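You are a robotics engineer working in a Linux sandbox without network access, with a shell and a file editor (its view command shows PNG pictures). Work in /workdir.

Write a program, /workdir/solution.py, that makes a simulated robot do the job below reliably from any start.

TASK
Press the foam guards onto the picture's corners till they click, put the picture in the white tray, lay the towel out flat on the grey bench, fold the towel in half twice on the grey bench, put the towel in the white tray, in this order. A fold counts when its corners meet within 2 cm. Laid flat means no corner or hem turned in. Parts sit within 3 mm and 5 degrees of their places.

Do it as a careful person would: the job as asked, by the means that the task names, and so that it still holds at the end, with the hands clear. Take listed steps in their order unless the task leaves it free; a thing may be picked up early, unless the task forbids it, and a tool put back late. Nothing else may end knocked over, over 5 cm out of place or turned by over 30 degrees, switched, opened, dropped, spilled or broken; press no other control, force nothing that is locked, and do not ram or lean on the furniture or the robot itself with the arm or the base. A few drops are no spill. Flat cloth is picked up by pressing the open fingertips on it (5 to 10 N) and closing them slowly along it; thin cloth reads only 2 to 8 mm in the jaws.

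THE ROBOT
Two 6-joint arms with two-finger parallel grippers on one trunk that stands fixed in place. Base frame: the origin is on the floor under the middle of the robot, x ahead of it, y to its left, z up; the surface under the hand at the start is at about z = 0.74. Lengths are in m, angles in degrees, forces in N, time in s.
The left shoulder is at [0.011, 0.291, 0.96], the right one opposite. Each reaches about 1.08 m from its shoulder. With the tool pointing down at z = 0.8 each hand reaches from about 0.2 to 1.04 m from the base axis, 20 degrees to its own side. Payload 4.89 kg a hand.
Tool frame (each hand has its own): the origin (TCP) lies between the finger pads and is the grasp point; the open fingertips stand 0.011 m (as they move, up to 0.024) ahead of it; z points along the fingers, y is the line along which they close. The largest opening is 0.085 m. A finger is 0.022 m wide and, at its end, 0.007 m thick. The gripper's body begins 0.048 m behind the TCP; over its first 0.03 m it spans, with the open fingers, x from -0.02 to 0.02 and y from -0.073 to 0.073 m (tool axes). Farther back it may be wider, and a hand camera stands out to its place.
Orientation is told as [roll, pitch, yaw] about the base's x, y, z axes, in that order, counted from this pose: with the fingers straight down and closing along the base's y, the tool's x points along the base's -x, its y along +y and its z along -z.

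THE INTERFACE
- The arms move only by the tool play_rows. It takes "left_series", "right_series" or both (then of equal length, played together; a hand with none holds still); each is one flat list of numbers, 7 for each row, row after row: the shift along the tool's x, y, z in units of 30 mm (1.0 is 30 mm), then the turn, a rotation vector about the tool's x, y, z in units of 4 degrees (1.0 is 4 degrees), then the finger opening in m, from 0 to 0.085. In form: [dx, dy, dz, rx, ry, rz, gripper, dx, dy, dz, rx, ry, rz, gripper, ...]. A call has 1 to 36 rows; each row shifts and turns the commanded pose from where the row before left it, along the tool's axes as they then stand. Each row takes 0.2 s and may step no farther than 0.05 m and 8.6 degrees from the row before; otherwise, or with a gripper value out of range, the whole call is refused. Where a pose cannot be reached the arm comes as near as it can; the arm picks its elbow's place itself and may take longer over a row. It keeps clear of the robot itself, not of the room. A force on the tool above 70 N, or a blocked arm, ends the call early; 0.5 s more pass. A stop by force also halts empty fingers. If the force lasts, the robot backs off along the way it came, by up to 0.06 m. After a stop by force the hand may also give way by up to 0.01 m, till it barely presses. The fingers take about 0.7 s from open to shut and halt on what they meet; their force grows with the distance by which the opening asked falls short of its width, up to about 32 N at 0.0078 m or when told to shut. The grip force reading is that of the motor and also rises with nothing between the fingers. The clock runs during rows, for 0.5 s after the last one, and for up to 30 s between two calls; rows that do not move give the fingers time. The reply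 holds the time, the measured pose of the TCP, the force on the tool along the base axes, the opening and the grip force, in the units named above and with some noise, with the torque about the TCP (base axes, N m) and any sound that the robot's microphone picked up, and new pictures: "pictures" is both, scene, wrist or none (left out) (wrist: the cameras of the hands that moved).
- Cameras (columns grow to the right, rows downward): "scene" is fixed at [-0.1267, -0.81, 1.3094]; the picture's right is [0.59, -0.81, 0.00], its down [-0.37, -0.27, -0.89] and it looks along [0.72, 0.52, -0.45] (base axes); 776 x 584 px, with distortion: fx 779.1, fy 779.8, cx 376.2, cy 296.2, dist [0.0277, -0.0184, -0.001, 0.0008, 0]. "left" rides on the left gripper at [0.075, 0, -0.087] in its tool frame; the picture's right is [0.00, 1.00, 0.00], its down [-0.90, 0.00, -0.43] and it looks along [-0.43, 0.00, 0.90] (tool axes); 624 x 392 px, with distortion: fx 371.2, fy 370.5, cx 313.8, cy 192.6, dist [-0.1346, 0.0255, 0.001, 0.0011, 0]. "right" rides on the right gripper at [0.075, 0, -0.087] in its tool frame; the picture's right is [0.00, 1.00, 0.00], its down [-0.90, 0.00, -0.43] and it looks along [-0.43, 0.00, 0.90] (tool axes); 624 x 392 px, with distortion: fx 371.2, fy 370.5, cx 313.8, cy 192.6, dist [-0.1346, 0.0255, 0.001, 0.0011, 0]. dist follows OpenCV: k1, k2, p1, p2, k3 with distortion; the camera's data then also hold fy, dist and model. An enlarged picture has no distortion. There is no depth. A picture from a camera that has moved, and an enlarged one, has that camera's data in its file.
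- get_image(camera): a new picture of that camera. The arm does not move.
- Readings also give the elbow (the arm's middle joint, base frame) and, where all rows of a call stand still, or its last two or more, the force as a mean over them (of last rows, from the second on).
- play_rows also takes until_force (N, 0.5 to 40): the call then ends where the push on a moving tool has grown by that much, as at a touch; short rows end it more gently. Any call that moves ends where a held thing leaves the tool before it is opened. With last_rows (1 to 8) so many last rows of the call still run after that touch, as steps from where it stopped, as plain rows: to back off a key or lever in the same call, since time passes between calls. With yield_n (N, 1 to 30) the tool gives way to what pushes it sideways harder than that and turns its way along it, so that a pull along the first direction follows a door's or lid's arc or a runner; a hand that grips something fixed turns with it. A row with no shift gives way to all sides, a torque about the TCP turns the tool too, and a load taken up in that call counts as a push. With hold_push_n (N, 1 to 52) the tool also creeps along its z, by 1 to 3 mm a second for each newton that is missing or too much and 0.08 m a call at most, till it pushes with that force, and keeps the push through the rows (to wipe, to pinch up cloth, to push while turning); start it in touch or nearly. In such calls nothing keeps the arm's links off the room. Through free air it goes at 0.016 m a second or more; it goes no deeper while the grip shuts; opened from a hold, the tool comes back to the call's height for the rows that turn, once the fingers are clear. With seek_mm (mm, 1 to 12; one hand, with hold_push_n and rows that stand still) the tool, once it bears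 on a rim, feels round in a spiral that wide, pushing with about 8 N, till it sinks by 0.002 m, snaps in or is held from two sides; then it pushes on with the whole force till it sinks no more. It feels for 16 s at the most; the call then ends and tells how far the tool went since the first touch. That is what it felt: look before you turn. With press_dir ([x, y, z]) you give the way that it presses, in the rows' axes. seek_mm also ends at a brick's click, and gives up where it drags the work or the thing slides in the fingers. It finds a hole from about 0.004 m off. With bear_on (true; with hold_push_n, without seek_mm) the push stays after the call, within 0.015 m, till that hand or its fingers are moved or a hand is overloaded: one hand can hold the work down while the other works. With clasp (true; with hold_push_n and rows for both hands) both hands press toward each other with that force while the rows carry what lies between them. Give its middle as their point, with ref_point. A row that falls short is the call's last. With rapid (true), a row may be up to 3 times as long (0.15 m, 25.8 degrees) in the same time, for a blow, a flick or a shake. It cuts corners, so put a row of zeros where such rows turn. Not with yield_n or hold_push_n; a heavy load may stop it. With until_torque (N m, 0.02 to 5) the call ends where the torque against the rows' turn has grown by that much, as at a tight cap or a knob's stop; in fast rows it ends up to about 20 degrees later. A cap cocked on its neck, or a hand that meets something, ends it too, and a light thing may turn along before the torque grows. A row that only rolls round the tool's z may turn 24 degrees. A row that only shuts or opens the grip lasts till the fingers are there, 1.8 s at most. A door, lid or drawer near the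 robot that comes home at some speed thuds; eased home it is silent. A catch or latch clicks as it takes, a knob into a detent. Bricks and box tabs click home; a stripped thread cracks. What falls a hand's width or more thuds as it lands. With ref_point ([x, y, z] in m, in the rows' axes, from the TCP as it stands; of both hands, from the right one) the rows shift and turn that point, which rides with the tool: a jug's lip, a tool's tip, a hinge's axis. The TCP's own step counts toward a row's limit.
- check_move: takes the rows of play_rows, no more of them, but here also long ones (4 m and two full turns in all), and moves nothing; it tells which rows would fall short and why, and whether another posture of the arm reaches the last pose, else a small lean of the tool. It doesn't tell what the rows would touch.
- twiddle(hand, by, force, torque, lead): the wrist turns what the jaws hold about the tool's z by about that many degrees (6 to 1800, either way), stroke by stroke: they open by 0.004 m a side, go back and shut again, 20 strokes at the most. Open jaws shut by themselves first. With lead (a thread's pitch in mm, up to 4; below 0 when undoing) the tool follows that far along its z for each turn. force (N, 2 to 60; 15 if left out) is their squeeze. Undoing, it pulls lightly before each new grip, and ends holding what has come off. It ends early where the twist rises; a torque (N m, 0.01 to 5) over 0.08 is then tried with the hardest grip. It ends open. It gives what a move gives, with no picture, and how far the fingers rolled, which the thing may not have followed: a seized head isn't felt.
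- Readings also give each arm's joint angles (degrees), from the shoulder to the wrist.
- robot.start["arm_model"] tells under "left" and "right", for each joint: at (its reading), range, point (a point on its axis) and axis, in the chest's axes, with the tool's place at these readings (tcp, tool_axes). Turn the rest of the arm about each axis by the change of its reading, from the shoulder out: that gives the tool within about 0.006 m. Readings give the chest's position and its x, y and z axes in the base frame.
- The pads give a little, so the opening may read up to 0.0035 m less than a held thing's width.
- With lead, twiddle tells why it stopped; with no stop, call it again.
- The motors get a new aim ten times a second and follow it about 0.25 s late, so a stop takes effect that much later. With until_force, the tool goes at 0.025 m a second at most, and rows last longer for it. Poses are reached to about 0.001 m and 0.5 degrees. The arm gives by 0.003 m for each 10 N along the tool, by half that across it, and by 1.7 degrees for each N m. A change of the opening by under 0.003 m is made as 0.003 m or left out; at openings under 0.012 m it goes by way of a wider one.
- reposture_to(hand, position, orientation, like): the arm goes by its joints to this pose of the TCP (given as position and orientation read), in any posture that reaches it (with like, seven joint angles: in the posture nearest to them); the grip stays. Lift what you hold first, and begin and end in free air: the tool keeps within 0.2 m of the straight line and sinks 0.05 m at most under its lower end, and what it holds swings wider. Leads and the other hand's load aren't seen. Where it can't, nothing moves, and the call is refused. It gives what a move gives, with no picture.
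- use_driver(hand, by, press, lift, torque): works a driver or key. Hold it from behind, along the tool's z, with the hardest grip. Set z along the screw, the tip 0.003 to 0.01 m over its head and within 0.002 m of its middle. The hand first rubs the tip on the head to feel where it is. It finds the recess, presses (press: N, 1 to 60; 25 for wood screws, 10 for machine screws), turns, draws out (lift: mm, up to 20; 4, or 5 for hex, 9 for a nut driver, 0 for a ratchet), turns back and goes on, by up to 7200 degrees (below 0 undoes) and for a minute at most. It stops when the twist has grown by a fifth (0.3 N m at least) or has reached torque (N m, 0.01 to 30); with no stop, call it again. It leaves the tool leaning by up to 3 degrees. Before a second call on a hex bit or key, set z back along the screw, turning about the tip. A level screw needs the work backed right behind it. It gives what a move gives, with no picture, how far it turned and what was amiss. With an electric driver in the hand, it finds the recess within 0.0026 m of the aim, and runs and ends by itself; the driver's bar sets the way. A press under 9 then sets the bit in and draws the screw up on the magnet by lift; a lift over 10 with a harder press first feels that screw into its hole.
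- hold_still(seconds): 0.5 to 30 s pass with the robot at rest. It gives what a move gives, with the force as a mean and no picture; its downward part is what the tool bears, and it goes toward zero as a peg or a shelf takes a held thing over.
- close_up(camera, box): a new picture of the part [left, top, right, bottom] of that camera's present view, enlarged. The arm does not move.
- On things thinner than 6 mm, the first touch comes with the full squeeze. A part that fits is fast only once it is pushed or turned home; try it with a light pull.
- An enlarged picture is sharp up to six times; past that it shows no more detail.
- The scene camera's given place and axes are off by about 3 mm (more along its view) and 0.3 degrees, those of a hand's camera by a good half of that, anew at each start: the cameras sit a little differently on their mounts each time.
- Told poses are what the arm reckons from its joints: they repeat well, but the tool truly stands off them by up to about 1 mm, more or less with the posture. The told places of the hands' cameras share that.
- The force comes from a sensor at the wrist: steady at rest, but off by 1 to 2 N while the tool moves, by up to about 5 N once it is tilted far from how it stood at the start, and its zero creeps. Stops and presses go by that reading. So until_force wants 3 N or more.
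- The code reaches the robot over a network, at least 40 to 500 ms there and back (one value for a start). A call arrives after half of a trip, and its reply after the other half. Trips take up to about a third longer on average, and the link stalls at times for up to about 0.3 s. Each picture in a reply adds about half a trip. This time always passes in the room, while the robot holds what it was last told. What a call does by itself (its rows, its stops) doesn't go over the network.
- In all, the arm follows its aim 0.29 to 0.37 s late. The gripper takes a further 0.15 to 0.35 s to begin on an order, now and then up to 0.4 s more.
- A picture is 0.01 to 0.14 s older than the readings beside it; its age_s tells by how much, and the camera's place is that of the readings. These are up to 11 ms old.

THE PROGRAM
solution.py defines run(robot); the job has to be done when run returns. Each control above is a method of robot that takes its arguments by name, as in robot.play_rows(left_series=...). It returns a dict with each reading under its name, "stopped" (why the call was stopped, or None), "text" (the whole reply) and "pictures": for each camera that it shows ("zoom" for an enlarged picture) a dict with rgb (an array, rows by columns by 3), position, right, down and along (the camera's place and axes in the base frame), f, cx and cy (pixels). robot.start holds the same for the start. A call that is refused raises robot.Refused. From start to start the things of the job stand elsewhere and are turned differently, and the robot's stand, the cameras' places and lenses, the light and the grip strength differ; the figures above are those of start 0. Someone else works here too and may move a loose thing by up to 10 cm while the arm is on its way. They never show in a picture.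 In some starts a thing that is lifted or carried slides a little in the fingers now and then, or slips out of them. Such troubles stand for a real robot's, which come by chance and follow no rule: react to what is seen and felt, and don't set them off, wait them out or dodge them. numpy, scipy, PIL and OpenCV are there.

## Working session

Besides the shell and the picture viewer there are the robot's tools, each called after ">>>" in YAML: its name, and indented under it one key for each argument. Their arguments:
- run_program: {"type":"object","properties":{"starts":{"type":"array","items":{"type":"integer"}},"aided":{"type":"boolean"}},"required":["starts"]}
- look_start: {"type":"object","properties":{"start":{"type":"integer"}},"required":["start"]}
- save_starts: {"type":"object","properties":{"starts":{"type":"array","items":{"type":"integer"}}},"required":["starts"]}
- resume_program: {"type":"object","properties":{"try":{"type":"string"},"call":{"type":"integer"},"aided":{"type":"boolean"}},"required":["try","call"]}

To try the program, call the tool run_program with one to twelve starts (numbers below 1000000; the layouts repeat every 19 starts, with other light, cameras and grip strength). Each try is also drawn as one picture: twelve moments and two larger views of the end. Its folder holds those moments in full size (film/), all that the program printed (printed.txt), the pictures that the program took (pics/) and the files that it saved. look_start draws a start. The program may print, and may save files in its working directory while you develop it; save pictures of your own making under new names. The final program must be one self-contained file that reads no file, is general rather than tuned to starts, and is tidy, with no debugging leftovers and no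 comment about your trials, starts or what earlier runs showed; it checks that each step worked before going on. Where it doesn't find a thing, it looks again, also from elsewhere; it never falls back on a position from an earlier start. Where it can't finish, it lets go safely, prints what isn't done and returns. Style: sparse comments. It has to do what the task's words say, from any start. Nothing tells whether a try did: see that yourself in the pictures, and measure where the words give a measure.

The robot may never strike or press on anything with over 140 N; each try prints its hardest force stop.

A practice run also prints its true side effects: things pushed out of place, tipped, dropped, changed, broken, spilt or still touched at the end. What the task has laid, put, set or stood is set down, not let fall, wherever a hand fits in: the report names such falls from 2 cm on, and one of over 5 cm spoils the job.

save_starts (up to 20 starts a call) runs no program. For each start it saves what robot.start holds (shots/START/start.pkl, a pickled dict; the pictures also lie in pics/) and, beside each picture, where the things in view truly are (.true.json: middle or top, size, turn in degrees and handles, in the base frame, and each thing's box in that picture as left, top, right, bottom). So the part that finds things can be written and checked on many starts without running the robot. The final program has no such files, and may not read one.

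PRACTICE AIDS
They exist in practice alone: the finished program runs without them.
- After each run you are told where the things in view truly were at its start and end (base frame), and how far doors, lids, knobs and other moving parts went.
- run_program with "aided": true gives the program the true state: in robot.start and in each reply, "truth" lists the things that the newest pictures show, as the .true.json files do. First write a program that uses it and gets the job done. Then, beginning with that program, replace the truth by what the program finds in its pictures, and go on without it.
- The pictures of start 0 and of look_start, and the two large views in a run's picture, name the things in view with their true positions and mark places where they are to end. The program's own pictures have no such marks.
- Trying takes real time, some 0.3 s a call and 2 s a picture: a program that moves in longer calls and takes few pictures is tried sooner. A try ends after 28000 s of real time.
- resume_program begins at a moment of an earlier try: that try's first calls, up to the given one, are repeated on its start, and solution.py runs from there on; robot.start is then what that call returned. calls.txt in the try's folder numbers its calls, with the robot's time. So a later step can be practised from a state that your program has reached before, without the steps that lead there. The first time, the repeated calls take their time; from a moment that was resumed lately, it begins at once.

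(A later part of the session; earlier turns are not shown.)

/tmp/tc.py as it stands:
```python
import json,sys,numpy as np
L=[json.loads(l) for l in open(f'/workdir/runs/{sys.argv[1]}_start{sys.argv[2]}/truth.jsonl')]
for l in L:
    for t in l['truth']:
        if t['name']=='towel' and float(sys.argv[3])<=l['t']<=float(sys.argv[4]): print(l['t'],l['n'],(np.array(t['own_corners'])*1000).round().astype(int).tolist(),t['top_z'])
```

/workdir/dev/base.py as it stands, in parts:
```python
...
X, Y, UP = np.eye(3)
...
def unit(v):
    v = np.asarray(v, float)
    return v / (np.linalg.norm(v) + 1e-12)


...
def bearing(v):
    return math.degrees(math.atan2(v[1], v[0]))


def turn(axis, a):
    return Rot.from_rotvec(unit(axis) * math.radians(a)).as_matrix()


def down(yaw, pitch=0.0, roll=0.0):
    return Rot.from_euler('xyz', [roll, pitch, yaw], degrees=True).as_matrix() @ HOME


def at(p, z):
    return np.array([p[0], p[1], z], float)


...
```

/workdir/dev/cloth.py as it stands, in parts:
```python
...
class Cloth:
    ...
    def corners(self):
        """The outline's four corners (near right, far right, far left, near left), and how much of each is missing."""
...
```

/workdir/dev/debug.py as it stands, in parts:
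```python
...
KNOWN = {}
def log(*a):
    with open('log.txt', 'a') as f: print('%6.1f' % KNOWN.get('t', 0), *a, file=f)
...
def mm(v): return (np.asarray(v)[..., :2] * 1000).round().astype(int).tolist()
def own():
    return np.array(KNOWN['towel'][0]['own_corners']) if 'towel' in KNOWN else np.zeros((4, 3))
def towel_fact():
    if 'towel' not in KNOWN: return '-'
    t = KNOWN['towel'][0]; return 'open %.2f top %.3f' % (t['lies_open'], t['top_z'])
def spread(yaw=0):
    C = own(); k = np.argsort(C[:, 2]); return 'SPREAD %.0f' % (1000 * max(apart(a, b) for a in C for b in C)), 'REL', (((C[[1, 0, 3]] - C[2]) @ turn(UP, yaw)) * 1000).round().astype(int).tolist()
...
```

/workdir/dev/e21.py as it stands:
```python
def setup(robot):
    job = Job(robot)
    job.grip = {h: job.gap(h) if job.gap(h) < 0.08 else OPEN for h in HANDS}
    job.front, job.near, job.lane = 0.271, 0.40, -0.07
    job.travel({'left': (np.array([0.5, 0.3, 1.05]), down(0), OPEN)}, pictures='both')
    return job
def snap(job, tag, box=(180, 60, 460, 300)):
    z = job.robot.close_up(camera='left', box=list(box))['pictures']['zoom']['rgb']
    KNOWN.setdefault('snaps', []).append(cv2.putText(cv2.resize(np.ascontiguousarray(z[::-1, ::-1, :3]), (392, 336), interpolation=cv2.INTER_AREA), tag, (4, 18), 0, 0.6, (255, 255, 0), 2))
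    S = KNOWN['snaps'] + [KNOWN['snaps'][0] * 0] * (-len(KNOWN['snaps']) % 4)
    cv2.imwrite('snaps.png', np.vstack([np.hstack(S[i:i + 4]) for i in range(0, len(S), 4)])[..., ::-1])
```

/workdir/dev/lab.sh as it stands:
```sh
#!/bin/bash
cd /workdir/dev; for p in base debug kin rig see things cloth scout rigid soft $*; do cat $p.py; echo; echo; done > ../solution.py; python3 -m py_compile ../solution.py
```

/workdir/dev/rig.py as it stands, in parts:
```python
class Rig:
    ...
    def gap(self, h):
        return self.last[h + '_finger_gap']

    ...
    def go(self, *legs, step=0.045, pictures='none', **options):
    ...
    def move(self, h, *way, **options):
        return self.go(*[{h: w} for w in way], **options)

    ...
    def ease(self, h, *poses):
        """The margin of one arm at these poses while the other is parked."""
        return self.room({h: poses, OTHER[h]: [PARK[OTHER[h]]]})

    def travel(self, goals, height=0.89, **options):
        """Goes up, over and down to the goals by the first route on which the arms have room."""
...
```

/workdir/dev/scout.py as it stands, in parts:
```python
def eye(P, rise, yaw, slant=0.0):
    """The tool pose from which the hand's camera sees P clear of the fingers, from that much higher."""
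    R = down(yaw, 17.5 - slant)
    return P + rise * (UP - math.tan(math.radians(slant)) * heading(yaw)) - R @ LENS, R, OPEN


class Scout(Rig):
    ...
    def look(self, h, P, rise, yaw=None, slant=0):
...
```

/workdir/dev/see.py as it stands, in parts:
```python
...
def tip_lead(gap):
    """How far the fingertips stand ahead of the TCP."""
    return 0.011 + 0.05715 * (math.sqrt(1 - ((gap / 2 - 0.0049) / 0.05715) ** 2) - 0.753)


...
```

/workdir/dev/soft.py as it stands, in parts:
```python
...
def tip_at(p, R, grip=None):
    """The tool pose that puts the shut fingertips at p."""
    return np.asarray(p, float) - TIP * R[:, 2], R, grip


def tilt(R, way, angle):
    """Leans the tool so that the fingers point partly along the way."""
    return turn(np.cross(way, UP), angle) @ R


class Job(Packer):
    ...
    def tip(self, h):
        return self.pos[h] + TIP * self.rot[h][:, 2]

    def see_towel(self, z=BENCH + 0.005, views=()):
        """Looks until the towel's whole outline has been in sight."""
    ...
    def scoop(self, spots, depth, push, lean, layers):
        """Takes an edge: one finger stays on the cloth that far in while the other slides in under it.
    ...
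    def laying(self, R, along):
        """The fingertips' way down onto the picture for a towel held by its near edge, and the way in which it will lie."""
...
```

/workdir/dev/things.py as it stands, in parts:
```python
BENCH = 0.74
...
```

>>> resume_program:
  try: "029_start16"
  call: 121
  aided: true

```text
start 16: the program ran to its end; ended at 416 s after 21 calls; force stops 0; side effects: none; picture: runs/031_start16/film.png
truly, at the start (base frame, m): corner guard middle [0.379, -0.089, 0.763], turned -4.0 degrees; corner guard middle [0.384, -0.013, 0.763], turned -4.0 degrees; corner guard middle [0.479, -0.095, 0.763], turned -4.0 degrees; corner guard middle [0.484, -0.02, 0.763], turned -4.0 degrees; picture middle [0.442, 0.111, 0.764], turned -4.0 degrees; white tray top [0.478, -0.543, 0.744], turned -68.0 degrees; towel middle [0.503, -0.222, 0.76], its own corners [[0.477, -0.264, 0.743], [0.588, -0.299, 0.744], [0.503, -0.093, 0.783], [0.355, -0.272, 0.743]], 30% lying open; grey bench top [0.67, -0.27, 0.74], turned -90.0 degrees; picture board middle [0.437, 0.033, 0.749], turned -4.0 degrees; white tray middle [0.478, -0.543, 0.767], turned -68.0 degrees
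truly, at the end (base frame, m): corner guard middle [0.521, -0.471, 0.763], turned -158.0 degrees; corner guard middle [0.556, -0.557, 0.763], turned 111.0 degrees; corner guard middle [0.397, -0.522, 0.763], turned -68.0 degrees; corner guard middle [0.433, -0.608, 0.763], turned 22.0 degrees; picture middle [0.477, -0.54, 0.754], turned -158.0 degrees; white tray top [0.478, -0.543, 0.744], turned -68.0 degrees; towel middle [0.509, 0.006, 0.754], its own corners [[0.411, 0.074, 0.753], [0.413, 0.062, 0.747], [0.419, 0.063, 0.743], [0.402, 0.068, 0.753]], 27% lying open; grey bench top [0.67, -0.27, 0.74], turned -90.0 degrees; picture board middle [0.438, 0.285, 0.749], turned -5.0 degrees
```

```bash
cd /workdir; cat runs/031_start16/log.txt
```

```text
 382.8 start SPREAD 13 REL [[3, -1, 5], [3, 12, 10], [5, 8, 19]]
 403.3 scoop [(0.008, 0.7492)]
 404.7 up SPREAD 15 REL [[0, 1, 8], [-1, 15, 14], [-4, 14, 25]]
 412.9 down SPREAD 15 REL [[-4, -1, 10], [-6, 13, 16], [-10, 11, 26]]
 415.1 open SPREAD 18 REL [[-6, -1, 4], [-8, 11, 10], [-17, 5, 10]]
```

View /workdir/runs/031_start16/snaps.png

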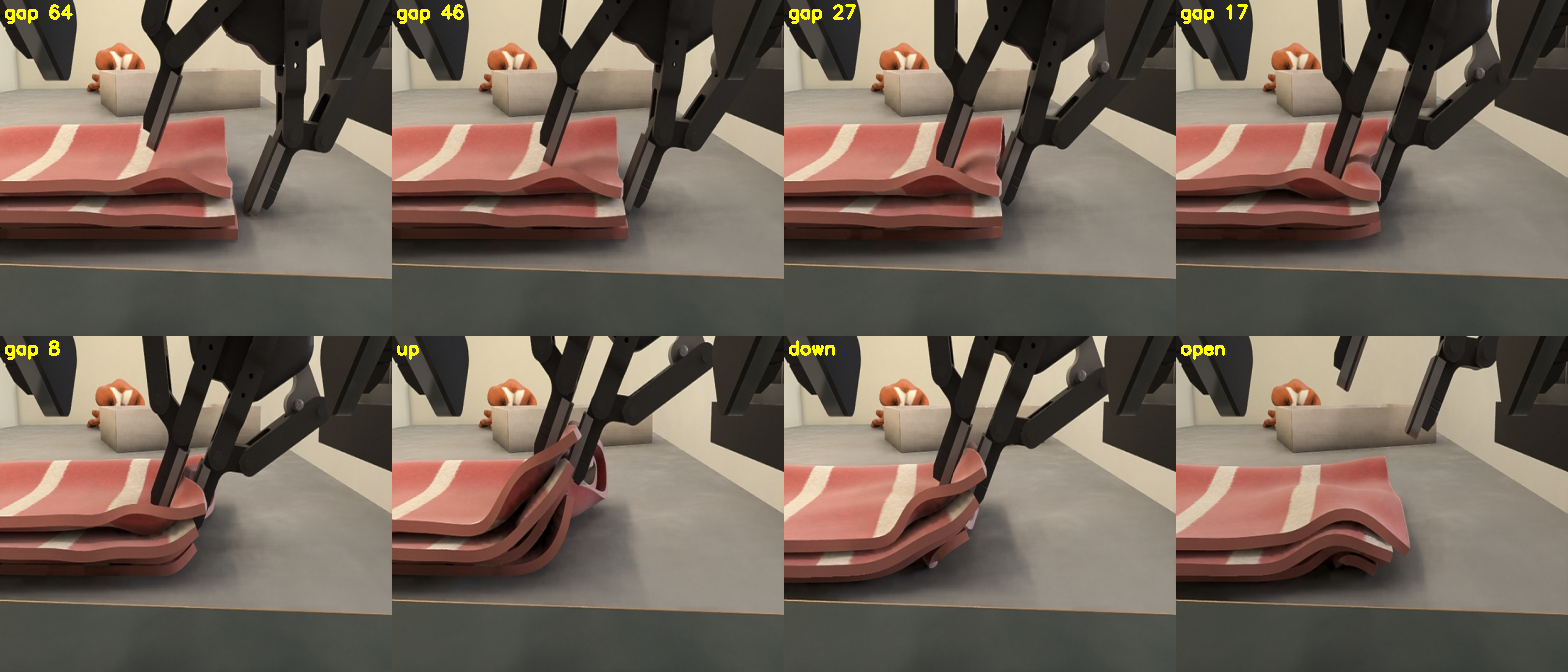

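```bash
cd /workdir; cat > dev/e22.py <<'E'
def cycle(job, depth, lean, lay, push=7, film=False, end=0.765):
    h = 'right'
    job.towel = type('T', (), {'centre': np.array(KNOWN['towel'][0]['centre'])})
    nr, fr, fl, nl = job.see_towel(BENCH + 0.014).corners()[0]
    along = unit(fr - nr + fl - nl); out = np.cross(along, UP); mid = (nr + fr) / 2
    rel = lambda: (own()[[1, 0, 3]] - own()[2]) * 1000
    a, c = rel(), own()[2]
    if film: job.travel({'left': eye(at(nr, 0.75) + 0.05 * Y, 0.09, 180 + 20, 66)}, pictures='wrist')
    job.scoop({h: (mid, out, down(bearing(along)))}, depth, push, lean, 4)
    if film: snap(job, 'shut', (100, 30, 520, 390))
    start, R = job.tip(h), job.rot[h]; gap = job.gap(h)
    S = tilt(R, -out, lay - lean)
    job.move(h, *[tip_at(at(start - x * out, z), R) for x, z in ((0.012, 0.785), (0.09, 0.87), (0.11, 0.96))], step=0.025)
    job.move(h, tip_at(at(start - 0.14 * out, 0.96), S), (), (), ())
    b = rel()
    job.move(h, *[tip_at(at(start - x * out, z), S) for x, z in ((0.14, 0.89), (0.115, 0.855), (0.03, 0.785), (0, end))], step=0.02)
    if film: snap(job, 'down', (100, 30, 520, 390))
    p = job.pos[h]
    job.move(h, (p + 0.01 * out, None, 0.04), (), (), (p + 0.02 * out + 0.04 * UP,), (at(p, 0.9),), step=0.03, pictures='wrist')
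    if film: snap(job, 'open', (100, 30, 520, 390))
    log('V', depth, lean, lay, push, 'gap', gap, 'hang dz', (b - 0)[:, 2].round().tolist(), 'delta', mm((rel() - a) / 1000), 'moved', mm(own()[2] - c), *spread())
def run(robot):
    job = setup(robot)
    for v in VARIANTS: cycle(job, *v)
VARIANTS = [(0.035, 27, 27, 7, True), (0.025, 40, 40), (0.035, 27, 5), (0.03, 10, 10)]
E
dev/lab.sh e21 e22
```

```text
(no output)
```

>>> resume_program:
  try: "029_start16"
  call: 121
  aided: true

```text
start 16: the program ran to its end; ended at 486 s after 37 calls; force stops 4, the hardest at 94 N; side effects: none; picture: runs/032_start16/film.png
truly, at the start (base frame, m): corner guard middle [0.379, -0.089, 0.763], turned -4.0 degrees; corner guard middle [0.384, -0.013, 0.763], turned -4.0 degrees; corner guard middle [0.479, -0.095, 0.763], turned -4.0 degrees; corner guard middle [0.484, -0.02, 0.763], turned -4.0 degrees; picture middle [0.442, 0.111, 0.764], turned -4.0 degrees; white tray top [0.478, -0.543, 0.744], turned -68.0 degrees; towel middle [0.503, -0.222, 0.76], its own corners [[0.477, -0.264, 0.743], [0.588, -0.299, 0.744], [0.503, -0.093, 0.783], [0.355, -0.272, 0.743]], 30% lying open; grey bench top [0.67, -0.27, 0.74], turned -90.0 degrees; picture board middle [0.437, 0.033, 0.749], turned -4.0 degrees; white tray middle [0.478, -0.543, 0.767], turned -68.0 degrees
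truly, at the end (base frame, m): corner guard middle [0.521, -0.471, 0.763], turned -158.0 degrees; corner guard middle [0.556, -0.557, 0.763], turned 111.0 degrees; corner guard middle [0.397, -0.522, 0.763], turned -68.0 degrees; corner guard middle [0.433, -0.608, 0.763], turned 22.0 degrees; picture middle [0.477, -0.54, 0.754], turned -158.0 degrees; white tray top [0.478, -0.543, 0.744], turned -68.0 degrees; towel middle [0.439, 0.1, 0.762], its own corners [[0.531, 0.161, 0.757], [0.525, 0.145, 0.757], [0.381, 0.188, 0.761], [0.506, 0.185, 0.757]], 31% lying open; grey bench top [0.67, -0.27, 0.74], turned -90.0 degrees; picture board middle [0.438, 0.285, 0.749], turned -5.0 degrees
```

```bash
cd /workdir; cat runs/032_start16/log.txt | grep -v scoop
```

```text
 398.8   ! 5 stopped in row 3 (left hand): the force on the tool passed its limit at 73 N (the readings are from after the stop) (hand on the other arm); the commanded pose is now the measured one
 406.2   ! 7 stopped in row 11 (left hand): the force on the tool passed its limit at 77 N (the readings are from after the stop) (hand on the other arm); the commanded pose is now the measured one
 410.7   ! 9 stopped in row 10 (left hand): the force on the tool passed its limit at 94 N (the readings are from after the stop); the commanded pose is now the measured one
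 413.4 V 0.035 27 27 7 gap 0.008 hang dz [-28.0, -28.0, 19.0] delta [[9, -19], [36, -30], [82, -71]] moved [15, 45] SPREAD 107 REL [[12, -20, 0], [39, -18, 0], [87, -63, 18]]
 413.4 tight route -0.043 {'right': array([0.51, 0.05, 1.07]), 'left': array([0.36, 0.58, 1.05])}
 416.4   ! 11 left hand out of reach, approached as far as the arm can: row 8 (row 8: the arm would meet the other arm; short by 0.009 m and 2.0 degrees)
 416.4 tight route -0.002 {'right': array([ 0.51, -0.03,  0.84])}
 432.9   ! 17 stopped in row 11 (left hand): the force on the tool passed its limit at 83 N (the readings are from after the stop) (hand on the other arm); the commanded pose is now the measured one
 434.9 V 0.025 40 40 7 gap 0.0865 hang dz [0.0, 0.0, 14.0] delta [[-3, -4], [-3, -2], [-2, -2]] moved [3, -1] SPREAD 100 REL [[14, -27, 0], [39, -17, 0], [85, -52, 7]]
 463.7 V 0.035 27 5 7 gap 0.0105 hang dz [15.0, -10.0, -7.0] delta [[66, 19], [14, 7], [-18, 63]] moved [67, -9] SPREAD 80 REL [[80, -8, 9], [52, -10, 4], [70, 38, 14]]
 485.9 V 0.03 10 10 7 gap 0.0112 hang dz [86.0, 29.0, 31.0] delta [[64, -35], [98, -17], [55, -41]] moved [-77, 88] SPREAD 152 REL [[144, -43, -4], [150, -27, -4], [125, -3, -4]]
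```

```bash
cd /workdir; sed -i 's/^VARIANTS.*/VARIANTS = [(0.035, 27, 27), (0.025, 40, 40), (0.035, 27, 5)]/' dev/e22.py; sed -i "s/np.array(\[0.5, 0.3, 1.05\]), down(0), OPEN/*PARK['left'], OPEN/" dev/e21.py; dev/lab.sh e21 e22
```

```text
(no output)
```

>>> resume_program:
  try: "029_start16"
  call: 121
  aided: true

```text
start 16: the program ran to its end; ended at 449 s after 25 calls; force stops 0; side effects: none; picture: runs/033_start16/film.png
truly, at the start (base frame, m): corner guard middle [0.379, -0.089, 0.763], turned -4.0 degrees; corner guard middle [0.384, -0.013, 0.763], turned -4.0 degrees; corner guard middle [0.479, -0.095, 0.763], turned -4.0 degrees; corner guard middle [0.484, -0.02, 0.763], turned -4.0 degrees; picture middle [0.442, 0.111, 0.764], turned -4.0 degrees; white tray top [0.478, -0.543, 0.744], turned -68.0 degrees; towel middle [0.503, -0.222, 0.76], its own corners [[0.477, -0.264, 0.743], [0.588, -0.299, 0.744], [0.503, -0.093, 0.783], [0.355, -0.272, 0.743]], 30% lying open; grey bench top [0.67, -0.27, 0.74], turned -90.0 degrees; picture board middle [0.437, 0.033, 0.749], turned -4.0 degrees; white tray middle [0.478, -0.543, 0.767], turned -68.0 degrees
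truly, at the end (base frame, m): corner guard middle [0.521, -0.471, 0.763], turned -158.0 degrees; corner guard middle [0.556, -0.557, 0.763], turned 111.0 degrees; corner guard middle [0.397, -0.522, 0.763], turned -68.0 degrees; corner guard middle [0.433, -0.608, 0.763], turned 22.0 degrees; picture middle [0.477, -0.54, 0.754], turned -158.0 degrees; white tray top [0.478, -0.543, 0.744], turned -68.0 degrees; towel middle [0.5, 0.001, 0.762], its own corners [[0.409, 0.071, 0.746], [0.412, 0.055, 0.743], [0.419, -0.008, 0.743], [0.401, 0.055, 0.752]], 22% lying open; grey bench top [0.67, -0.27, 0.74], turned -90.0 degrees; picture board middle [0.438, 0.285, 0.749], turned -5.0 degrees
```

```bash
cd /workdir; cat runs/033_start16/log.txt ; python3 /tmp/tc.py 033 16 380 420
```

```text
 392.8 scoop [(0.0127, 0.7466)]
 403.6 V 0.035 27 27 7 gap 0.0127 hang dz [1.0, 2.0, 18.0] delta [[1, 31], [-8, 31], [-19, 44]] moved [34, -47] SPREAD 54 REL [[4, 30, -1], [-5, 43, -1], [-14, 52, 1]]
 414.9 scoop [(0.016, 0.753)]
 425.7 V 0.025 40 40 7 gap 0.016 hang dz [-8.0, -1.0, 19.0] delta [[-8, 5], [-6, 6], [-2, -11]] moved [-14, -2] SPREAD 50 REL [[-4, 35, -1], [-11, 49, 1], [-16, 41, 5]]
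 437.1 scoop [(0.0168, 0.7511)]
 448.3 V 0.035 27 5 7 gap 0.0168 hang dz [-36.0, -30.0, -8.0] delta [[-3, 28], [1, 30], [-2, 22]] moved [1, -19] SPREAD 80 REL [[-7, 63, 0], [-10, 79, 3], [-18, 63, 9]]
380.2 0 [[401, 72, 753], [401, 59, 748], [398, 60, 743], [403, 68, 762]] 0.774
382.2 1 [[401, 72, 753], [401, 59, 748], [398, 60, 743], [403, 68, 762]] 0.774
383.7 2 [[401, 72, 753], [401, 59, 748], [398, 60, 743], [403, 68, 762]] 0.774
386.6 3 [[401, 72, 753], [401, 59, 748], [398, 60, 743], [403, 68, 762]] 0.774
387.8 4 [[401, 72, 753], [401, 59, 748], [398, 60, 743], [403, 68, 762]] 0.774
392.8 5 [[399, 72, 753], [399, 58, 748], [397, 59, 743], [403, 67, 762]] 0.778
395.8 6 [[441, 61, 818], [449, 52, 817], [457, 21, 815], [436, 73, 836]] 0.984
397.4 7 [[442, 87, 819], [447, 80, 818], [447, 52, 817], [438, 99, 835]] 0.984
401.2 8 [[430, 60, 744], [437, 46, 743], [432, 16, 743], [426, 66, 751]] 0.804
403.6 9 [[427, 56, 743], [436, 43, 743], [432, 13, 744], [418, 65, 745]] 0.799
405.7 10 [[427, 56, 743], [436, 43, 743], [432, 13, 744], [418, 65, 745]] 0.799
409.3 11 [[427, 56, 743], [436, 43, 743], [432, 13, 744], [418, 65, 745]] 0.799
410.5 12 [[427, 56, 743], [436, 43, 743], [432, 13, 744], [421, 59, 745]] 0.796
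414.9 13 [[426, 56, 744], [435, 43, 743], [432, 13, 744], [420, 59, 749]] 0.798
417.9 14 [[431, 87, 840], [448, 79, 835], [488, 54, 843], [419, 93, 860]] 0.992
419.5 15 [[424, 118, 845], [442, 107, 838], [492, 85, 846], [414, 126, 865]] 0.995
```

```bash
cd /workdir; cat > dev/e22.py <<'E'
def gather(job, p, out, R0, depth, lean0, pin, push):
    h = 'right'
    def pose(opening):
        lean = max(lean0, min(math.degrees(math.asin(min(pin / (opening + 0.007), 1))), 36))
        sin, cos, R = math.sin(math.radians(lean)), math.cos(math.radians(lean)), tilt(R0, -out, lean)
        return at(p - out * depth, BENCH + max((opening + 0.007) * sin, 0.009)) + (out * cos - UP * sin) * opening / 2 - tip_lead(opening) * R[:, 2], R
    wide = min((depth + 0.011) / math.cos(math.radians(lean0)), 0.085)
    q, R = pose(wide)
    job.travel({h: (q + 0.06 * UP, R, wide)})
    job.move(h, (q + 0.006 * UP,), step=0.03)
    steps = np.linspace(wide, 0.016, int((wide - 0.016) / 0.004) + 1)
    job.go({h: (), 'rows': 6}, *[{h: (pose(now)[0] + 0.006 * UP, pose(now)[1], ask)} for now, ask in zip([*steps, 0.013], [*steps[1:], 0.0, 0.0])], hold_push_n=push)
def run(robot):
    job = setup(robot); h = 'right'
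    depth, lean0, pin, push, side, lay, zend, back = V
    t = [t for t in KNOWN['white tray']][0]; job.tray = np.array([*t['centre'][:2], t['yaw']])
    job.look(h, at(job.tray, 0.77), 0.3, 0)
    t = KNOWN['picture'][0]; job.frame = np.array([*t['centre'][:2], t['yaw']])
    C = own(); near_left = np.array([C[:, 0].min(), C[:, 1].max(), BENCH]); along = X
    a = C[[1, 0, 3]] - C[2]
    grips = [down(bearing(along) + flip) for flip in (90, -90)]
    R = max(grips, key=lambda R: job.ease(h, *job.laying(tilt(R, along, 27), along)[0], (near_left, tilt(R, along, 27))))
    gather(job, near_left + side * np.cross(along, UP), -along, R, depth, lean0, pin, push)
    start, S, gap = job.tip(h), job.rot[h], job.gap(h); R = tilt(R, along, lay)
    job.move(h, *[tip_at(at(start + x * along, z), Q) for x, z, Q in ((0.015, 0.79, S), (0.14, 0.93, S), (0.17, 1.03, R))], step=0.025, pictures='wrist')
    b = spread()
    way, lie = job.laying(R, along)
    way = [(p + (depth - 0.045) * lie + (0.047 - side) * np.cross(UP, lie), *r) for p, *r in way]
    way[-1] = (way[-1][0] + (zend - 0.796) * UP, *way[-1][1:])
    job.move(h, way[0], (), (), step=0.025)
    job.move(h, *way, step=0.02, pictures='wrist')
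    c = spread(bearing(lie))
    p = job.pos[h]
    job.move(h, (p - back * lie, None, 0.04), (), (), (p - 2 * back * lie + 0.04 * UP,), (at(p, 0.93),), step=0.03, pictures='wrist')
    d = (own()[[1, 0, 3]] - own()[2]) @ turn(UP, bearing(lie))
    log('V', V, 'gap', gap, 'lifted', b[2], 'down', c[2], 'DELTA', mm(d - a), *spread(bearing(lie)), towel_fact())
V = 0
E
cat > dev/var.sh <<'E'
#!/bin/bash
cd /workdir; sed -i "s/^V = .*/V = $2/" dev/$1.py; dev/lab.sh e21 $1
E
chmod +x dev/var.sh; dev/var.sh e22 "(0.065, 10, 0.011, 8, 0.047, 27, 0.79, 0.01)"
```

```text
(no output)
```

>>> resume_program:
  try: "029_start16"
  call: 121
  aided: true

```text
start 16: the program ran to its end; ended at 416 s after 9 calls; force stops 0; side effects: none; picture: runs/034_start16/film.png
truly, at the start (base frame, m): corner guard middle [0.379, -0.089, 0.763], turned -4.0 degrees; corner guard middle [0.384, -0.013, 0.763], turned -4.0 degrees; corner guard middle [0.479, -0.095, 0.763], turned -4.0 degrees; corner guard middle [0.484, -0.02, 0.763], turned -4.0 degrees; picture middle [0.442, 0.111, 0.764], turned -4.0 degrees; white tray top [0.478, -0.543, 0.744], turned -68.0 degrees; towel middle [0.503, -0.222, 0.76], its own corners [[0.477, -0.264, 0.743], [0.588, -0.299, 0.744], [0.503, -0.093, 0.783], [0.355, -0.272, 0.743]], 30% lying open; grey bench top [0.67, -0.27, 0.74], turned -90.0 degrees; picture board middle [0.437, 0.033, 0.749], turned -4.0 degrees; white tray middle [0.478, -0.543, 0.767], turned -68.0 degrees
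truly, at the end (base frame, m): corner guard middle [0.521, -0.471, 0.763], turned -158.0 degrees; corner guard middle [0.556, -0.557, 0.763], turned 111.0 degrees; corner guard middle [0.397, -0.522, 0.763], turned -68.0 degrees; picture middle [0.477, -0.54, 0.754], turned -158.0 degrees; white tray top [0.478, -0.543, 0.744], turned -68.0 degrees; towel middle [0.462, -0.552, 0.781], its own corners [[0.579, -0.563, 0.782], [0.571, -0.554, 0.775], [0.544, -0.564, 0.776], [0.58, -0.552, 0.783]], 25% lying open; grey bench top [0.67, -0.27, 0.74], turned -90.0 degrees; white tray middle [0.478, -0.543, 0.767], turned -68.0 degrees; orange t-shirt middle [0.671, -0.87, 0.772], its own corners (two of the hem, then the upper outer ends) [[0.586, -0.885, 0.742], [0.663, -0.867, 0.741], [0.719, -0.969, 0.741], [0.614, -0.796, 0.741]], the middle of its top edge [0.761, -0.898, 0.742], 20% lying open; picture board middle [0.438, 0.285, 0.749], turned -5.0 degrees
```

```bash
cd /workdir; dev/var.sh e22 "(0.045, 27, 0.011, 7, 0.047, 0, 0.79, 0.01)"
```

```text
(no output)
```

>>> resume_program:
  try: "029_start16"
  call: 121
  aided: true

```text
start 16: the program ran to its end; ended at 414 s after 9 calls; force stops 0; side effects: none; picture: runs/035_start16/film.png
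truly, at the start (base frame, m): corner guard middle [0.379, -0.089, 0.763], turned -4.0 degrees; corner guard middle [0.384, -0.013, 0.763], turned -4.0 degrees; corner guard middle [0.479, -0.095, 0.763], turned -4.0 degrees; corner guard middle [0.484, -0.02, 0.763], turned -4.0 degrees; picture middle [0.442, 0.111, 0.764], turned -4.0 degrees; white tray top [0.478, -0.543, 0.744], turned -68.0 degrees; towel middle [0.503, -0.222, 0.76], its own corners [[0.477, -0.264, 0.743], [0.588, -0.299, 0.744], [0.503, -0.093, 0.783], [0.355, -0.272, 0.743]], 30% lying open; grey bench top [0.67, -0.27, 0.74], turned -90.0 degrees; picture board middle [0.437, 0.033, 0.749], turned -4.0 degrees; white tray middle [0.478, -0.543, 0.767], turned -68.0 degrees
truly, at the end (base frame, m): corner guard middle [0.521, -0.471, 0.763], turned -158.0 degrees; corner guard middle [0.397, -0.522, 0.763], turned -68.0 degrees; corner guard middle [0.433, -0.608, 0.763], turned 22.0 degrees; picture middle [0.477, -0.54, 0.754], turned -158.0 degrees; white tray top [0.478, -0.543, 0.744], turned -68.0 degrees; towel middle [0.493, -0.533, 0.78], its own corners [[0.374, -0.505, 0.784], [0.378, -0.517, 0.778], [0.388, -0.519, 0.775], [0.369, -0.516, 0.787]], 26% lying open; grey bench top [0.67, -0.27, 0.74], turned -90.0 degrees; white tray middle [0.478, -0.543, 0.767], turned -68.0 degrees; picture board middle [0.438, 0.285, 0.749], turned -5.0 degrees; orange t-shirt middle [0.671, -0.87, 0.772], its own corners (two of the hem, then the upper outer ends) [[0.586, -0.885, 0.742], [0.663, -0.867, 0.741], [0.719, -0.969, 0.741], [0.614, -0.796, 0.741]], the middle of its top edge [0.761, -0.898, 0.742], 20% lying open
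```

```bash
cd /workdir; cat runs/03[45]_start16/log.txt
```

```text
 415.7 V (0.065, 10, 0.011, 8, 0.047, 27, 0.79, 0.01) gap 0.0145 lifted [[-12, -4, 4], [-18, 10, 11], [-18, 10, 25]] down [[-9, 4, 12], [-18, 13, 22], [-16, 11, 39]] DELTA [[-32, 2], [-36, 0], [-43, -6]] SPREAD 38 REL [[-29, 1, -1], [-33, 12, 6], [-38, 2, 7]] open 0.25 top 0.805
 414.2 V (0.045, 27, 0.011, 7, 0.047, 0, 0.79, 0.01) gap 0.0085 lifted [[3, -1, 15], [19, 17, 24], [23, 14, 34]] down [[9, 1, 21], [18, 18, 30], [25, 16, 41]] DELTA [[-12, 7], [-11, 6], [-21, 2]] SPREAD 20 REL [[-9, 6, 3], [-8, 18, 9], [-16, 10, 12]] open 0.26 top 0.805
```

```bash
cd /workdir; ls; ls dev dev/parts 2>/dev/null; wc -l dev/*.py dev/parts/*.py 2>/dev/null; cat dev/build.sh dev/lab.sh dev/var.sh
```

```text
__pycache__
dev
pics
runs
shots
solution.py
start0
dev:
base.py
build.sh
cam.py
cloth.py
data.py
debug.py
e1.py
e10.py
e11.py
e12.py
e13.py
e14.py
e15.py
e16.py
e17.py
e18.py
e19.py
e2.py
e20.py
e21.py
e22.py
e3.py
e4.py
e5.py
e6.py
e7.py
e8.py
e9.py
exp.py
fake.py
kcheck.py
kin.py
lab.py
lab.sh
layouts.py
main.py
mont.py
rig.py
rigid.py
scout.py
see.py
soft.py
things.py
util.py
var.sh
    55 dev/base.py
    39 dev/cam.py
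   112 dev/cloth.py
    34 dev/data.py
    45 dev/debug.py
    30 dev/e1.py
    89 dev/e10.py
    30 dev/e11.py
    11 dev/e12.py
    38 dev/e13.py
    35 dev/e14.py
    36 dev/e15.py
    17 dev/e16.py
     5 dev/e17.py
    17 dev/e18.py
    15 dev/e19.py
    19 dev/e2.py
    28 dev/e20.py
    11 dev/e21.py
    37 dev/e22.py
    33 dev/e3.py
     6 dev/e4.py
    35 dev/e5.py
    23 dev/e6.py
    34 dev/e7.py
    44 dev/e8.py
    82 dev/e9.py
    43 dev/exp.py
    33 dev/fake.py
    21 dev/kcheck.py
    56 dev/kin.py
    76 dev/lab.py
    25 dev/layouts.py
    14 dev/main.py
    13 dev/mont.py
   118 dev/rig.py
   385 dev/rigid.py
    56 dev/scout.py
   187 dev/see.py
   244 dev/soft.py
    78 dev/things.py
    11 dev/util.py
  2320 total
#!/bin/bash
# build.sh [final]
cd /workdir/dev
parts="base kin rig see things cloth scout rigid soft main"
python3 - "$1" $parts <<'P'
import sys,os,re
final=sys.argv[1]=='final'; out=[]
for p in sys.argv[2:]:
    if os.path.exists(p+'.py'): out.append(open(p+'.py').read().strip('\n'))
    if p=='base' and not final: out.append(open('debug.py').read().strip('\n'))
s='\n\n\n'.join(out)+'\n'
if final: s=''.join(l for l in s.splitlines(True) if not l.rstrip().endswith('#D'))
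open('/workdir/solution.py','w').write(s)
P
python3 -m py_compile /workdir/solution.py && wc -l /workdir/solution.py
#!/bin/bash
cd /workdir/dev; for p in base debug kin rig see things cloth scout rigid soft $*; do cat $p.py; echo; echo; done > ../solution.py; python3 -m py_compile ../solution.py
#!/bin/bash
cd /workdir; sed -i "s/^V = .*/V = $2/" dev/$1.py; dev/lab.sh e21 $1
```

```bash
cd /workdir/dev; cat base.py debug.py kin.py rig.py
```

```text
import itertools
import math
from collections import namedtuple

import cv2
import numpy as np
from scipy.ndimage import distance_transform_edt, gaussian_filter1d, map_coordinates, minimum_filter1d
from scipy.spatial.transform import Rotation as Rot

HOME = np.diag([-1.0, 1.0, -1.0])
X, Y, UP = np.eye(3)
OPEN = 0.085
HANDS = ('left', 'right')
SIDE = {'left': 1.0, 'right': -1.0}
OTHER = {'left': 'right', 'right': 'left'}
LENS = np.array([0.075, 0, -0.087])


def unit(v):
    v = np.asarray(v, float)
    return v / (np.linalg.norm(v) + 1e-12)


def wrap(a, period=360.0):
    return (a + period / 2) % period - period / 2


def heading(a):
    return np.array([math.cos(math.radians(a)), math.sin(math.radians(a)), 0.0])


def bearing(v):
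    return math.degrees(math.atan2(v[1], v[0]))


def turn(axis, a):
    return Rot.from_rotvec(unit(axis) * math.radians(a)).as_matrix()


def down(yaw, pitch=0.0, roll=0.0):
    return Rot.from_euler('xyz', [roll, pitch, yaw], degrees=True).as_matrix() @ HOME


def at(p, z):
    return np.array([p[0], p[1], z], float)


def apart(a, b):
    return math.hypot(a[0] - b[0], a[1] - b[1])


def lean_and_yaw(R):
    axis = np.cross(-UP, R[:, 2])
    lean = unit(axis) * math.atan2(np.linalg.norm(axis), -R[2, 2])
    return lean, bearing(Rot.from_rotvec(-lean).apply(-R[:, 0]))
import json, time
np.set_printoptions(suppress=True, linewidth=200, legacy='1.25')
KNOWN = {}
def log(*a):
    with open('log.txt', 'a') as f: print('%6.1f' % KNOWN.get('t', 0), *a, file=f)
def absorb(r):
    KNOWN['t'] = r['t']; names = {}
    for t in r.get('truth') or []:
        t = dict(t)
        if t['name'] == 'picture board' and 'centre' not in t: t['centre'] = t['top']
        t.setdefault('centre', t.get('top')); names.setdefault(t['name'], []).append(t)
    KNOWN.update(names)
    if names:
        with open('truth.jsonl', 'a') as f: f.write(json.dumps({'t': r['t'], 'n': KNOWN.get('n', 0), 'truth': r['truth']}) + '\n')
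def trace(g, way, options):
    r = g.last; KNOWN['n'] = KNOWN.get('n', 0) + 1; absorb(r)
    extra = ' | '.join(l for l in r['text'].split('\n') if not l.startswith(('left_', 'right_', 'chest', 't:', 'left joints', 'right joints', 'stops so far', 'picture', 'truth', 'hardest press')))
    if extra and not ('until_force' in options and 'as much as was asked' in extra and 'heard' not in extra): log('  !', KNOWN['n'], extra[:230])
def miss(g, name, p, per=180):
    if name not in KNOWN: return '-'
    t = min(KNOWN[name], key=lambda t: apart(t['centre'], p)); c = t['centre']
    return '(%.1f %.1f %.1f)' % ((p[0] - c[0]) * 1000, (p[1] - c[1]) * 1000, wrap(p[2] - t['yaw'], per))
def fact(g, name):
    return [{k: v for k, v in t.items() if k in ('centre', 'yaw', 'tilt', 'foot_top_z')} for t in KNOWN.get(name, [])]
def mm(v): return (np.asarray(v)[..., :2] * 1000).round().astype(int).tolist()
def own():
    return np.array(KNOWN['towel'][0]['own_corners']) if 'towel' in KNOWN else np.zeros((4, 3))
def towel_fact():
    if 'towel' not in KNOWN: return '-'
    t = KNOWN['towel'][0]; return 'open %.2f top %.3f' % (t['lies_open'], t['top_z'])
def spread(yaw=0):
    C = own(); k = np.argsort(C[:, 2]); return 'SPREAD %.0f' % (1000 * max(apart(a, b) for a in C for b in C)), 'REL', (((C[[1, 0, 3]] - C[2]) @ turn(UP, yaw)) * 1000).round().astype(int).tolist()
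def nearguard(p):
    return min(KNOWN['corner guard'], key=lambda t: apart(t['centre'], p)) if 'corner guard' in KNOWN else None
def inhand(g, side):
    p, R = g.measured('left'); t = nearguard(p)
    if t is None: return '-'
    return 'inhand %s' % ((((np.array(t['centre']) - p) @ R) - (0.007, 0, GUARD_GRIP + 0.0095)) * 1000).round().astype(int).tolist()
def trueseat(frame, k):
    t = KNOWN['picture'][0]; return seat(np.array([*t['centre'][:2], frame[2] + wrap(t['yaw'] - frame[2], 180)]), k)
def seatmiss(frame, k):
    return mm(seat(frame, k) - trueseat(frame, k)) if 'picture' in KNOWN else '-'
def truemiss(k, frame):
    if 'picture' not in KNOWN: return '-'
    s = trueseat(frame, k); t = nearguard(s); return 'true', mm(np.array(t['centre']) - s), round(1000 * (t['centre'][2] - 0.773))
BASE = {h: np.array([0.06, 0.42 * SIDE[h], 0.96]) for h in HANDS}
SHELF_SETBACK, SHELF_UNDERSIDE, BENCH_DEPTH = 0.445, 1.35, 0.8
PARK = {h: (np.array([0.36, 0.58 * SIDE[h], 1.05]), down(0)) for h in HANDS}


def norm(v):
    return np.linalg.norm(v, axis=-1, keepdims=True)


def dot(a, b):
    return np.sum(a * b, -1, keepdims=True)


def arm_shape(h, p, R):
    """For tool poses (N x 3, N x 3 x 3): the spare reach, the last joint's angle and capsules round the links."""
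    s, shoulder = -SIDE[h], BASE[h]
    x, y, z = R[..., 0], R[..., 1], R[..., 2]
    wrist = p - 0.242 * z
    d = wrist - shoulder
    rho = np.maximum(np.hypot(d[:, 0], d[:, 1]), 0.135)
    a = np.arctan2(d[:, 1], d[:, 0]) - s * np.arcsin(0.134 / rho)
    f = np.stack([np.cos(a), np.sin(a), 0 * a], -1)
    n = np.cross(UP, f)
    u = np.cross(z, n)
    u /= norm(u) + 1e-9
    knuckle = wrist - 0.1 * u
    n = n * s
    span = knuckle - 0.134 * n - shoulder
    D = norm(span)
    slope = np.arctan2(span[:, 2:], dot(span, f)) + np.arccos(np.clip((0.425 ** 2 + D ** 2 - 0.392 ** 2) / (0.85 * D), -1, 1))
    elbow = shoulder + 0.425 * (np.cos(slope) * f + np.sin(slope) * UP)
    roll = np.degrees(np.arctan2(dot(np.cross(-x, u), z), dot(-x, u)))[:, 0]
    lens = p + 0.075 * x - 0.087 * z
    links = [(shoulder + 0.138 * n, elbow + 0.138 * n, 0.055), (shoulder - 0.1 * UP + 0 * n, shoulder + 0.138 * n, 0.06),
             (elbow + 0.02 * n, elbow + 0.147 * n, 0.055), (elbow + 0.007 * n, knuckle - 0.127 * n, 0.04),
             (knuckle - 0.147 * n, knuckle, 0.04), (knuckle - 0.01 * u, wrist + 0.01 * u, 0.04),
             (wrist - 0.02 * z, p - 0.09 * z, 0.043), (lens, lens - 0.02 * x - 0.03 * z, 0.025),
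             (p - 0.055 * z - 0.04 * y, p - 0.055 * z + 0.04 * y, 0.025), (p - 0.055 * z, p + 0.01 * z, 0.02)]
    return 0.817 - D[:, 0], roll, links


def capsule_gap(a, b):
    (p, p1, r), (q, q1, s) = a, b
    u, v, w = p1 - p, q1 - q, p - q
    uu, uv, vv, uw, vw = dot(u, u), dot(u, v), dot(v, v), dot(u, w), dot(v, w)
    i = np.clip((uv * vw - vv * uw) / (uu * vv - uv * uv + 1e-12), 0, 1)
    j = np.clip((uv * i + vw) / vv, 0, 1)
    i = np.clip((uv * j - uw) / uu, 0, 1)
    return norm(w + i * u - j * v)[:, 0] - r - s


def headroom(link, front):
    """How far a link stays from the shelf over the bench and from the wall behind it."""
    a, b, radius = link
    x, _, z = (a - front * X + np.linspace(0, 1, 5)[:, None, None] * (b - a)).T
    return np.minimum(np.maximum(SHELF_SETBACK - x, SHELF_UNDERSIDE - z), BENCH_DEPTH - x).min() - radius


class Rig:
    """Plays straight moves for one or both hands and keeps track of the commanded poses."""

    def __init__(self, robot):
        self.robot = robot
        self.last = robot.start
        self.front = 0.2
        self.grip = {h: OPEN for h in HANDS}
        self.pos, self.rot, self.heard, self.cut = {}, {}, '', False
        for h in HANDS:
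            self.pos[h], self.rot[h] = self.measured(h)

    def measured(self, h):
        o = self.last[h + '_orientation']
        return np.array(self.last[h + '_position'], float), down(o[2], o[1], o[0])

    def gap(self, h):
        return self.last[h + '_finger_gap']

    def squeeze(self, h):
        return self.last[h + '_finger_force']

    def force(self, h):
        return np.array(self.last[h + '_force'], float)

    def follow(self, h, slack):
        p, R = self.measured(h)
        push = -self.force(h) @ R[:, 2]
        if push > 3:
            p = p + 0.0003 * push * R[:, 2]
        if np.linalg.norm(p - self.pos[h]) > slack:
            self.pos[h] = p
        if Rot.from_matrix(R.T @ self.rot[h]).magnitude() > 8 * slack:
            self.rot[h] = R

    def path(self, legs, step):
        """A leg maps hands to (position, rotation, opening), None for no change, and may give 'rows' and 'step'."""
        hands = [h for h in HANDS if any(h in leg for leg in legs)]
        way = {h: [(self.pos[h], self.rot[h], self.grip[h])] for h in hands}
        for leg in legs:
            n, spans = leg.get('rows', 1), {}
            for h in hands:
                p, R, _ = way[h][-1]
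                q, S, grip = (a if b is None else b for a, b in zip(way[h][-1], (*leg.get(h, ()), None, None, None)))
                (lean, yaw), (lean1, yaw1) = lean_and_yaw(R), lean_and_yaw(S)
                roll = np.diff(arm_shape(h, np.array([p, q]), np.array([R, S]))[1])[0]
                spin = wrap(yaw1 - yaw)
                if abs(spin) > 30:
                    spin = roll + wrap(spin - roll)
                spans[h] = (p, q - p, lean, lean1 - lean, yaw, spin, grip)
                angle = math.degrees(np.linalg.norm(lean1 - lean))
                angle = math.sqrt(angle ** 2 + spin ** 2 + angle * abs(spin))
                n = max(n, math.ceil(np.linalg.norm(q - p) / leg.get('step', step)), math.ceil(angle / 8.0))
            for h, (p, dp, lean, dlean, yaw, spin, grip) in spans.items():
                for t in np.arange(1, n + 1) / n:
                    way[h].append((p + t * dp, Rot.from_rotvec(lean + t * dlean).as_matrix() @ down(yaw + t * spin), grip))
        return way

    def go(self, *legs, step=0.045, pictures='none', **options):
        way = self.path(legs, step)
        total = len(next(iter(way.values()))) - 1
        for i in range(0, total, 36):
            end, series = min(i + 36, total), {}
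            for h, poses in way.items():
                series[h + '_series'] = [
                    float(x) for (p, R, _), (q, S, grip) in zip(poses[i:end], poses[i + 1:end + 1])
                    for x in (*(R.T @ (q - p) / 0.03), *(Rot.from_matrix(R.T @ S).as_rotvec(degrees=True) / 4), grip)]
            self.last = self.robot.play_rows(pictures=pictures if end == total else 'none', **series, **options)
            self.heard += self.last['text']
            trace(self, way, options)  #D
            self.cut = bool(self.last['stopped']) or 'out of reach' in self.last['text']
            for h in way:
                self.pos[h], self.rot[h], self.grip[h] = way[h][end]
                self.follow(h, 0.0 if self.cut else 0.001 if 'hold_push_n' in options else 0.002)
            if self.cut:
                break
        return self.last

    def move(self, h, *way, **options):
        return self.go(*[{h: w} for w in way], **options)

    def room(self, way):
        """The least margin along the poses to the arms' reach, wrist stops, own bases, the room and each other."""
        margin, links = 1.0, {}
        for h in HANDS:
            poses = way.get(h, [(self.pos[h], self.rot[h])])
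            spare, roll, links[h] = arm_shape(h, np.array([w[0] for w in poses]), np.array([w[1] for w in poses]))
            if h in way:
                own = min(capsule_gap(a, b).min() for a in links[h][:2] for b in links[h][4:])
                margin = min(margin, spare.min() - 0.002, (173 - np.abs(roll).max()) / 1000, own - 0.055,
                             *(headroom(link, self.front) - 0.008 for link in links[h][3:]))
        return min(margin, min(capsule_gap(a, b).min() for a in links['left'] for b in links['right']) - 0.005)

    def ease(self, h, *poses):
        """The margin of one arm at these poses while the other is parked."""
        return self.room({h: poses, OTHER[h]: [PARK[OTHER[h]]]})

    def travel(self, goals, height=0.89, **options):
        """Goes up, over and down to the goals by the first route on which the arms have room."""
        rise = {h: (at(self.pos[h], max(self.pos[h][2], height)),) for h in HANDS if self.pos[h][2] < height and h in goals}
        over = {h: (at(p, max(p[2], height)), *rest) for h, (p, *rest) in goals.items()}
        aside = [leg for h in HANDS if h not in goals for leg in ({h: (at(self.pos[h], max(self.pos[h][2], 0.95)),)}, {h: PARK[h]})]
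        midway = {h: (at((0.52, 0.3 * SIDE[h]), over[h][0][2]), None, *goals[h][2:]) for h in goals}
        singly = [{h: over[h]} for h in goals]
        routes = [[over], aside[:1] + [dict(over, **aside[1])] if aside else singly, aside + singly[::-1],
                  aside + [midway, over], aside + [midway] + singly, aside + [midway] + singly[::-1]]
        best = (-9, None)
        for route in routes:
            legs = [rise] * bool(rise) + route + [goals] * any(p[2] < height for p, *_ in goals.values())
            margin = self.room({h: poses[1:] for h, poses in self.path(legs, 0.045).items()})
            if margin > best[0] + 0.003:
                best = (margin, legs)
            if best[0] >= 0:
                break
        if best[0] < 0: log('tight route %.3f' % best[0], {h: goals[h][0].round(2) for h in goals})  #D
        return self.go(*best[1], *[{h: () for h in goals}] * ('pictures' in options), **options)
```

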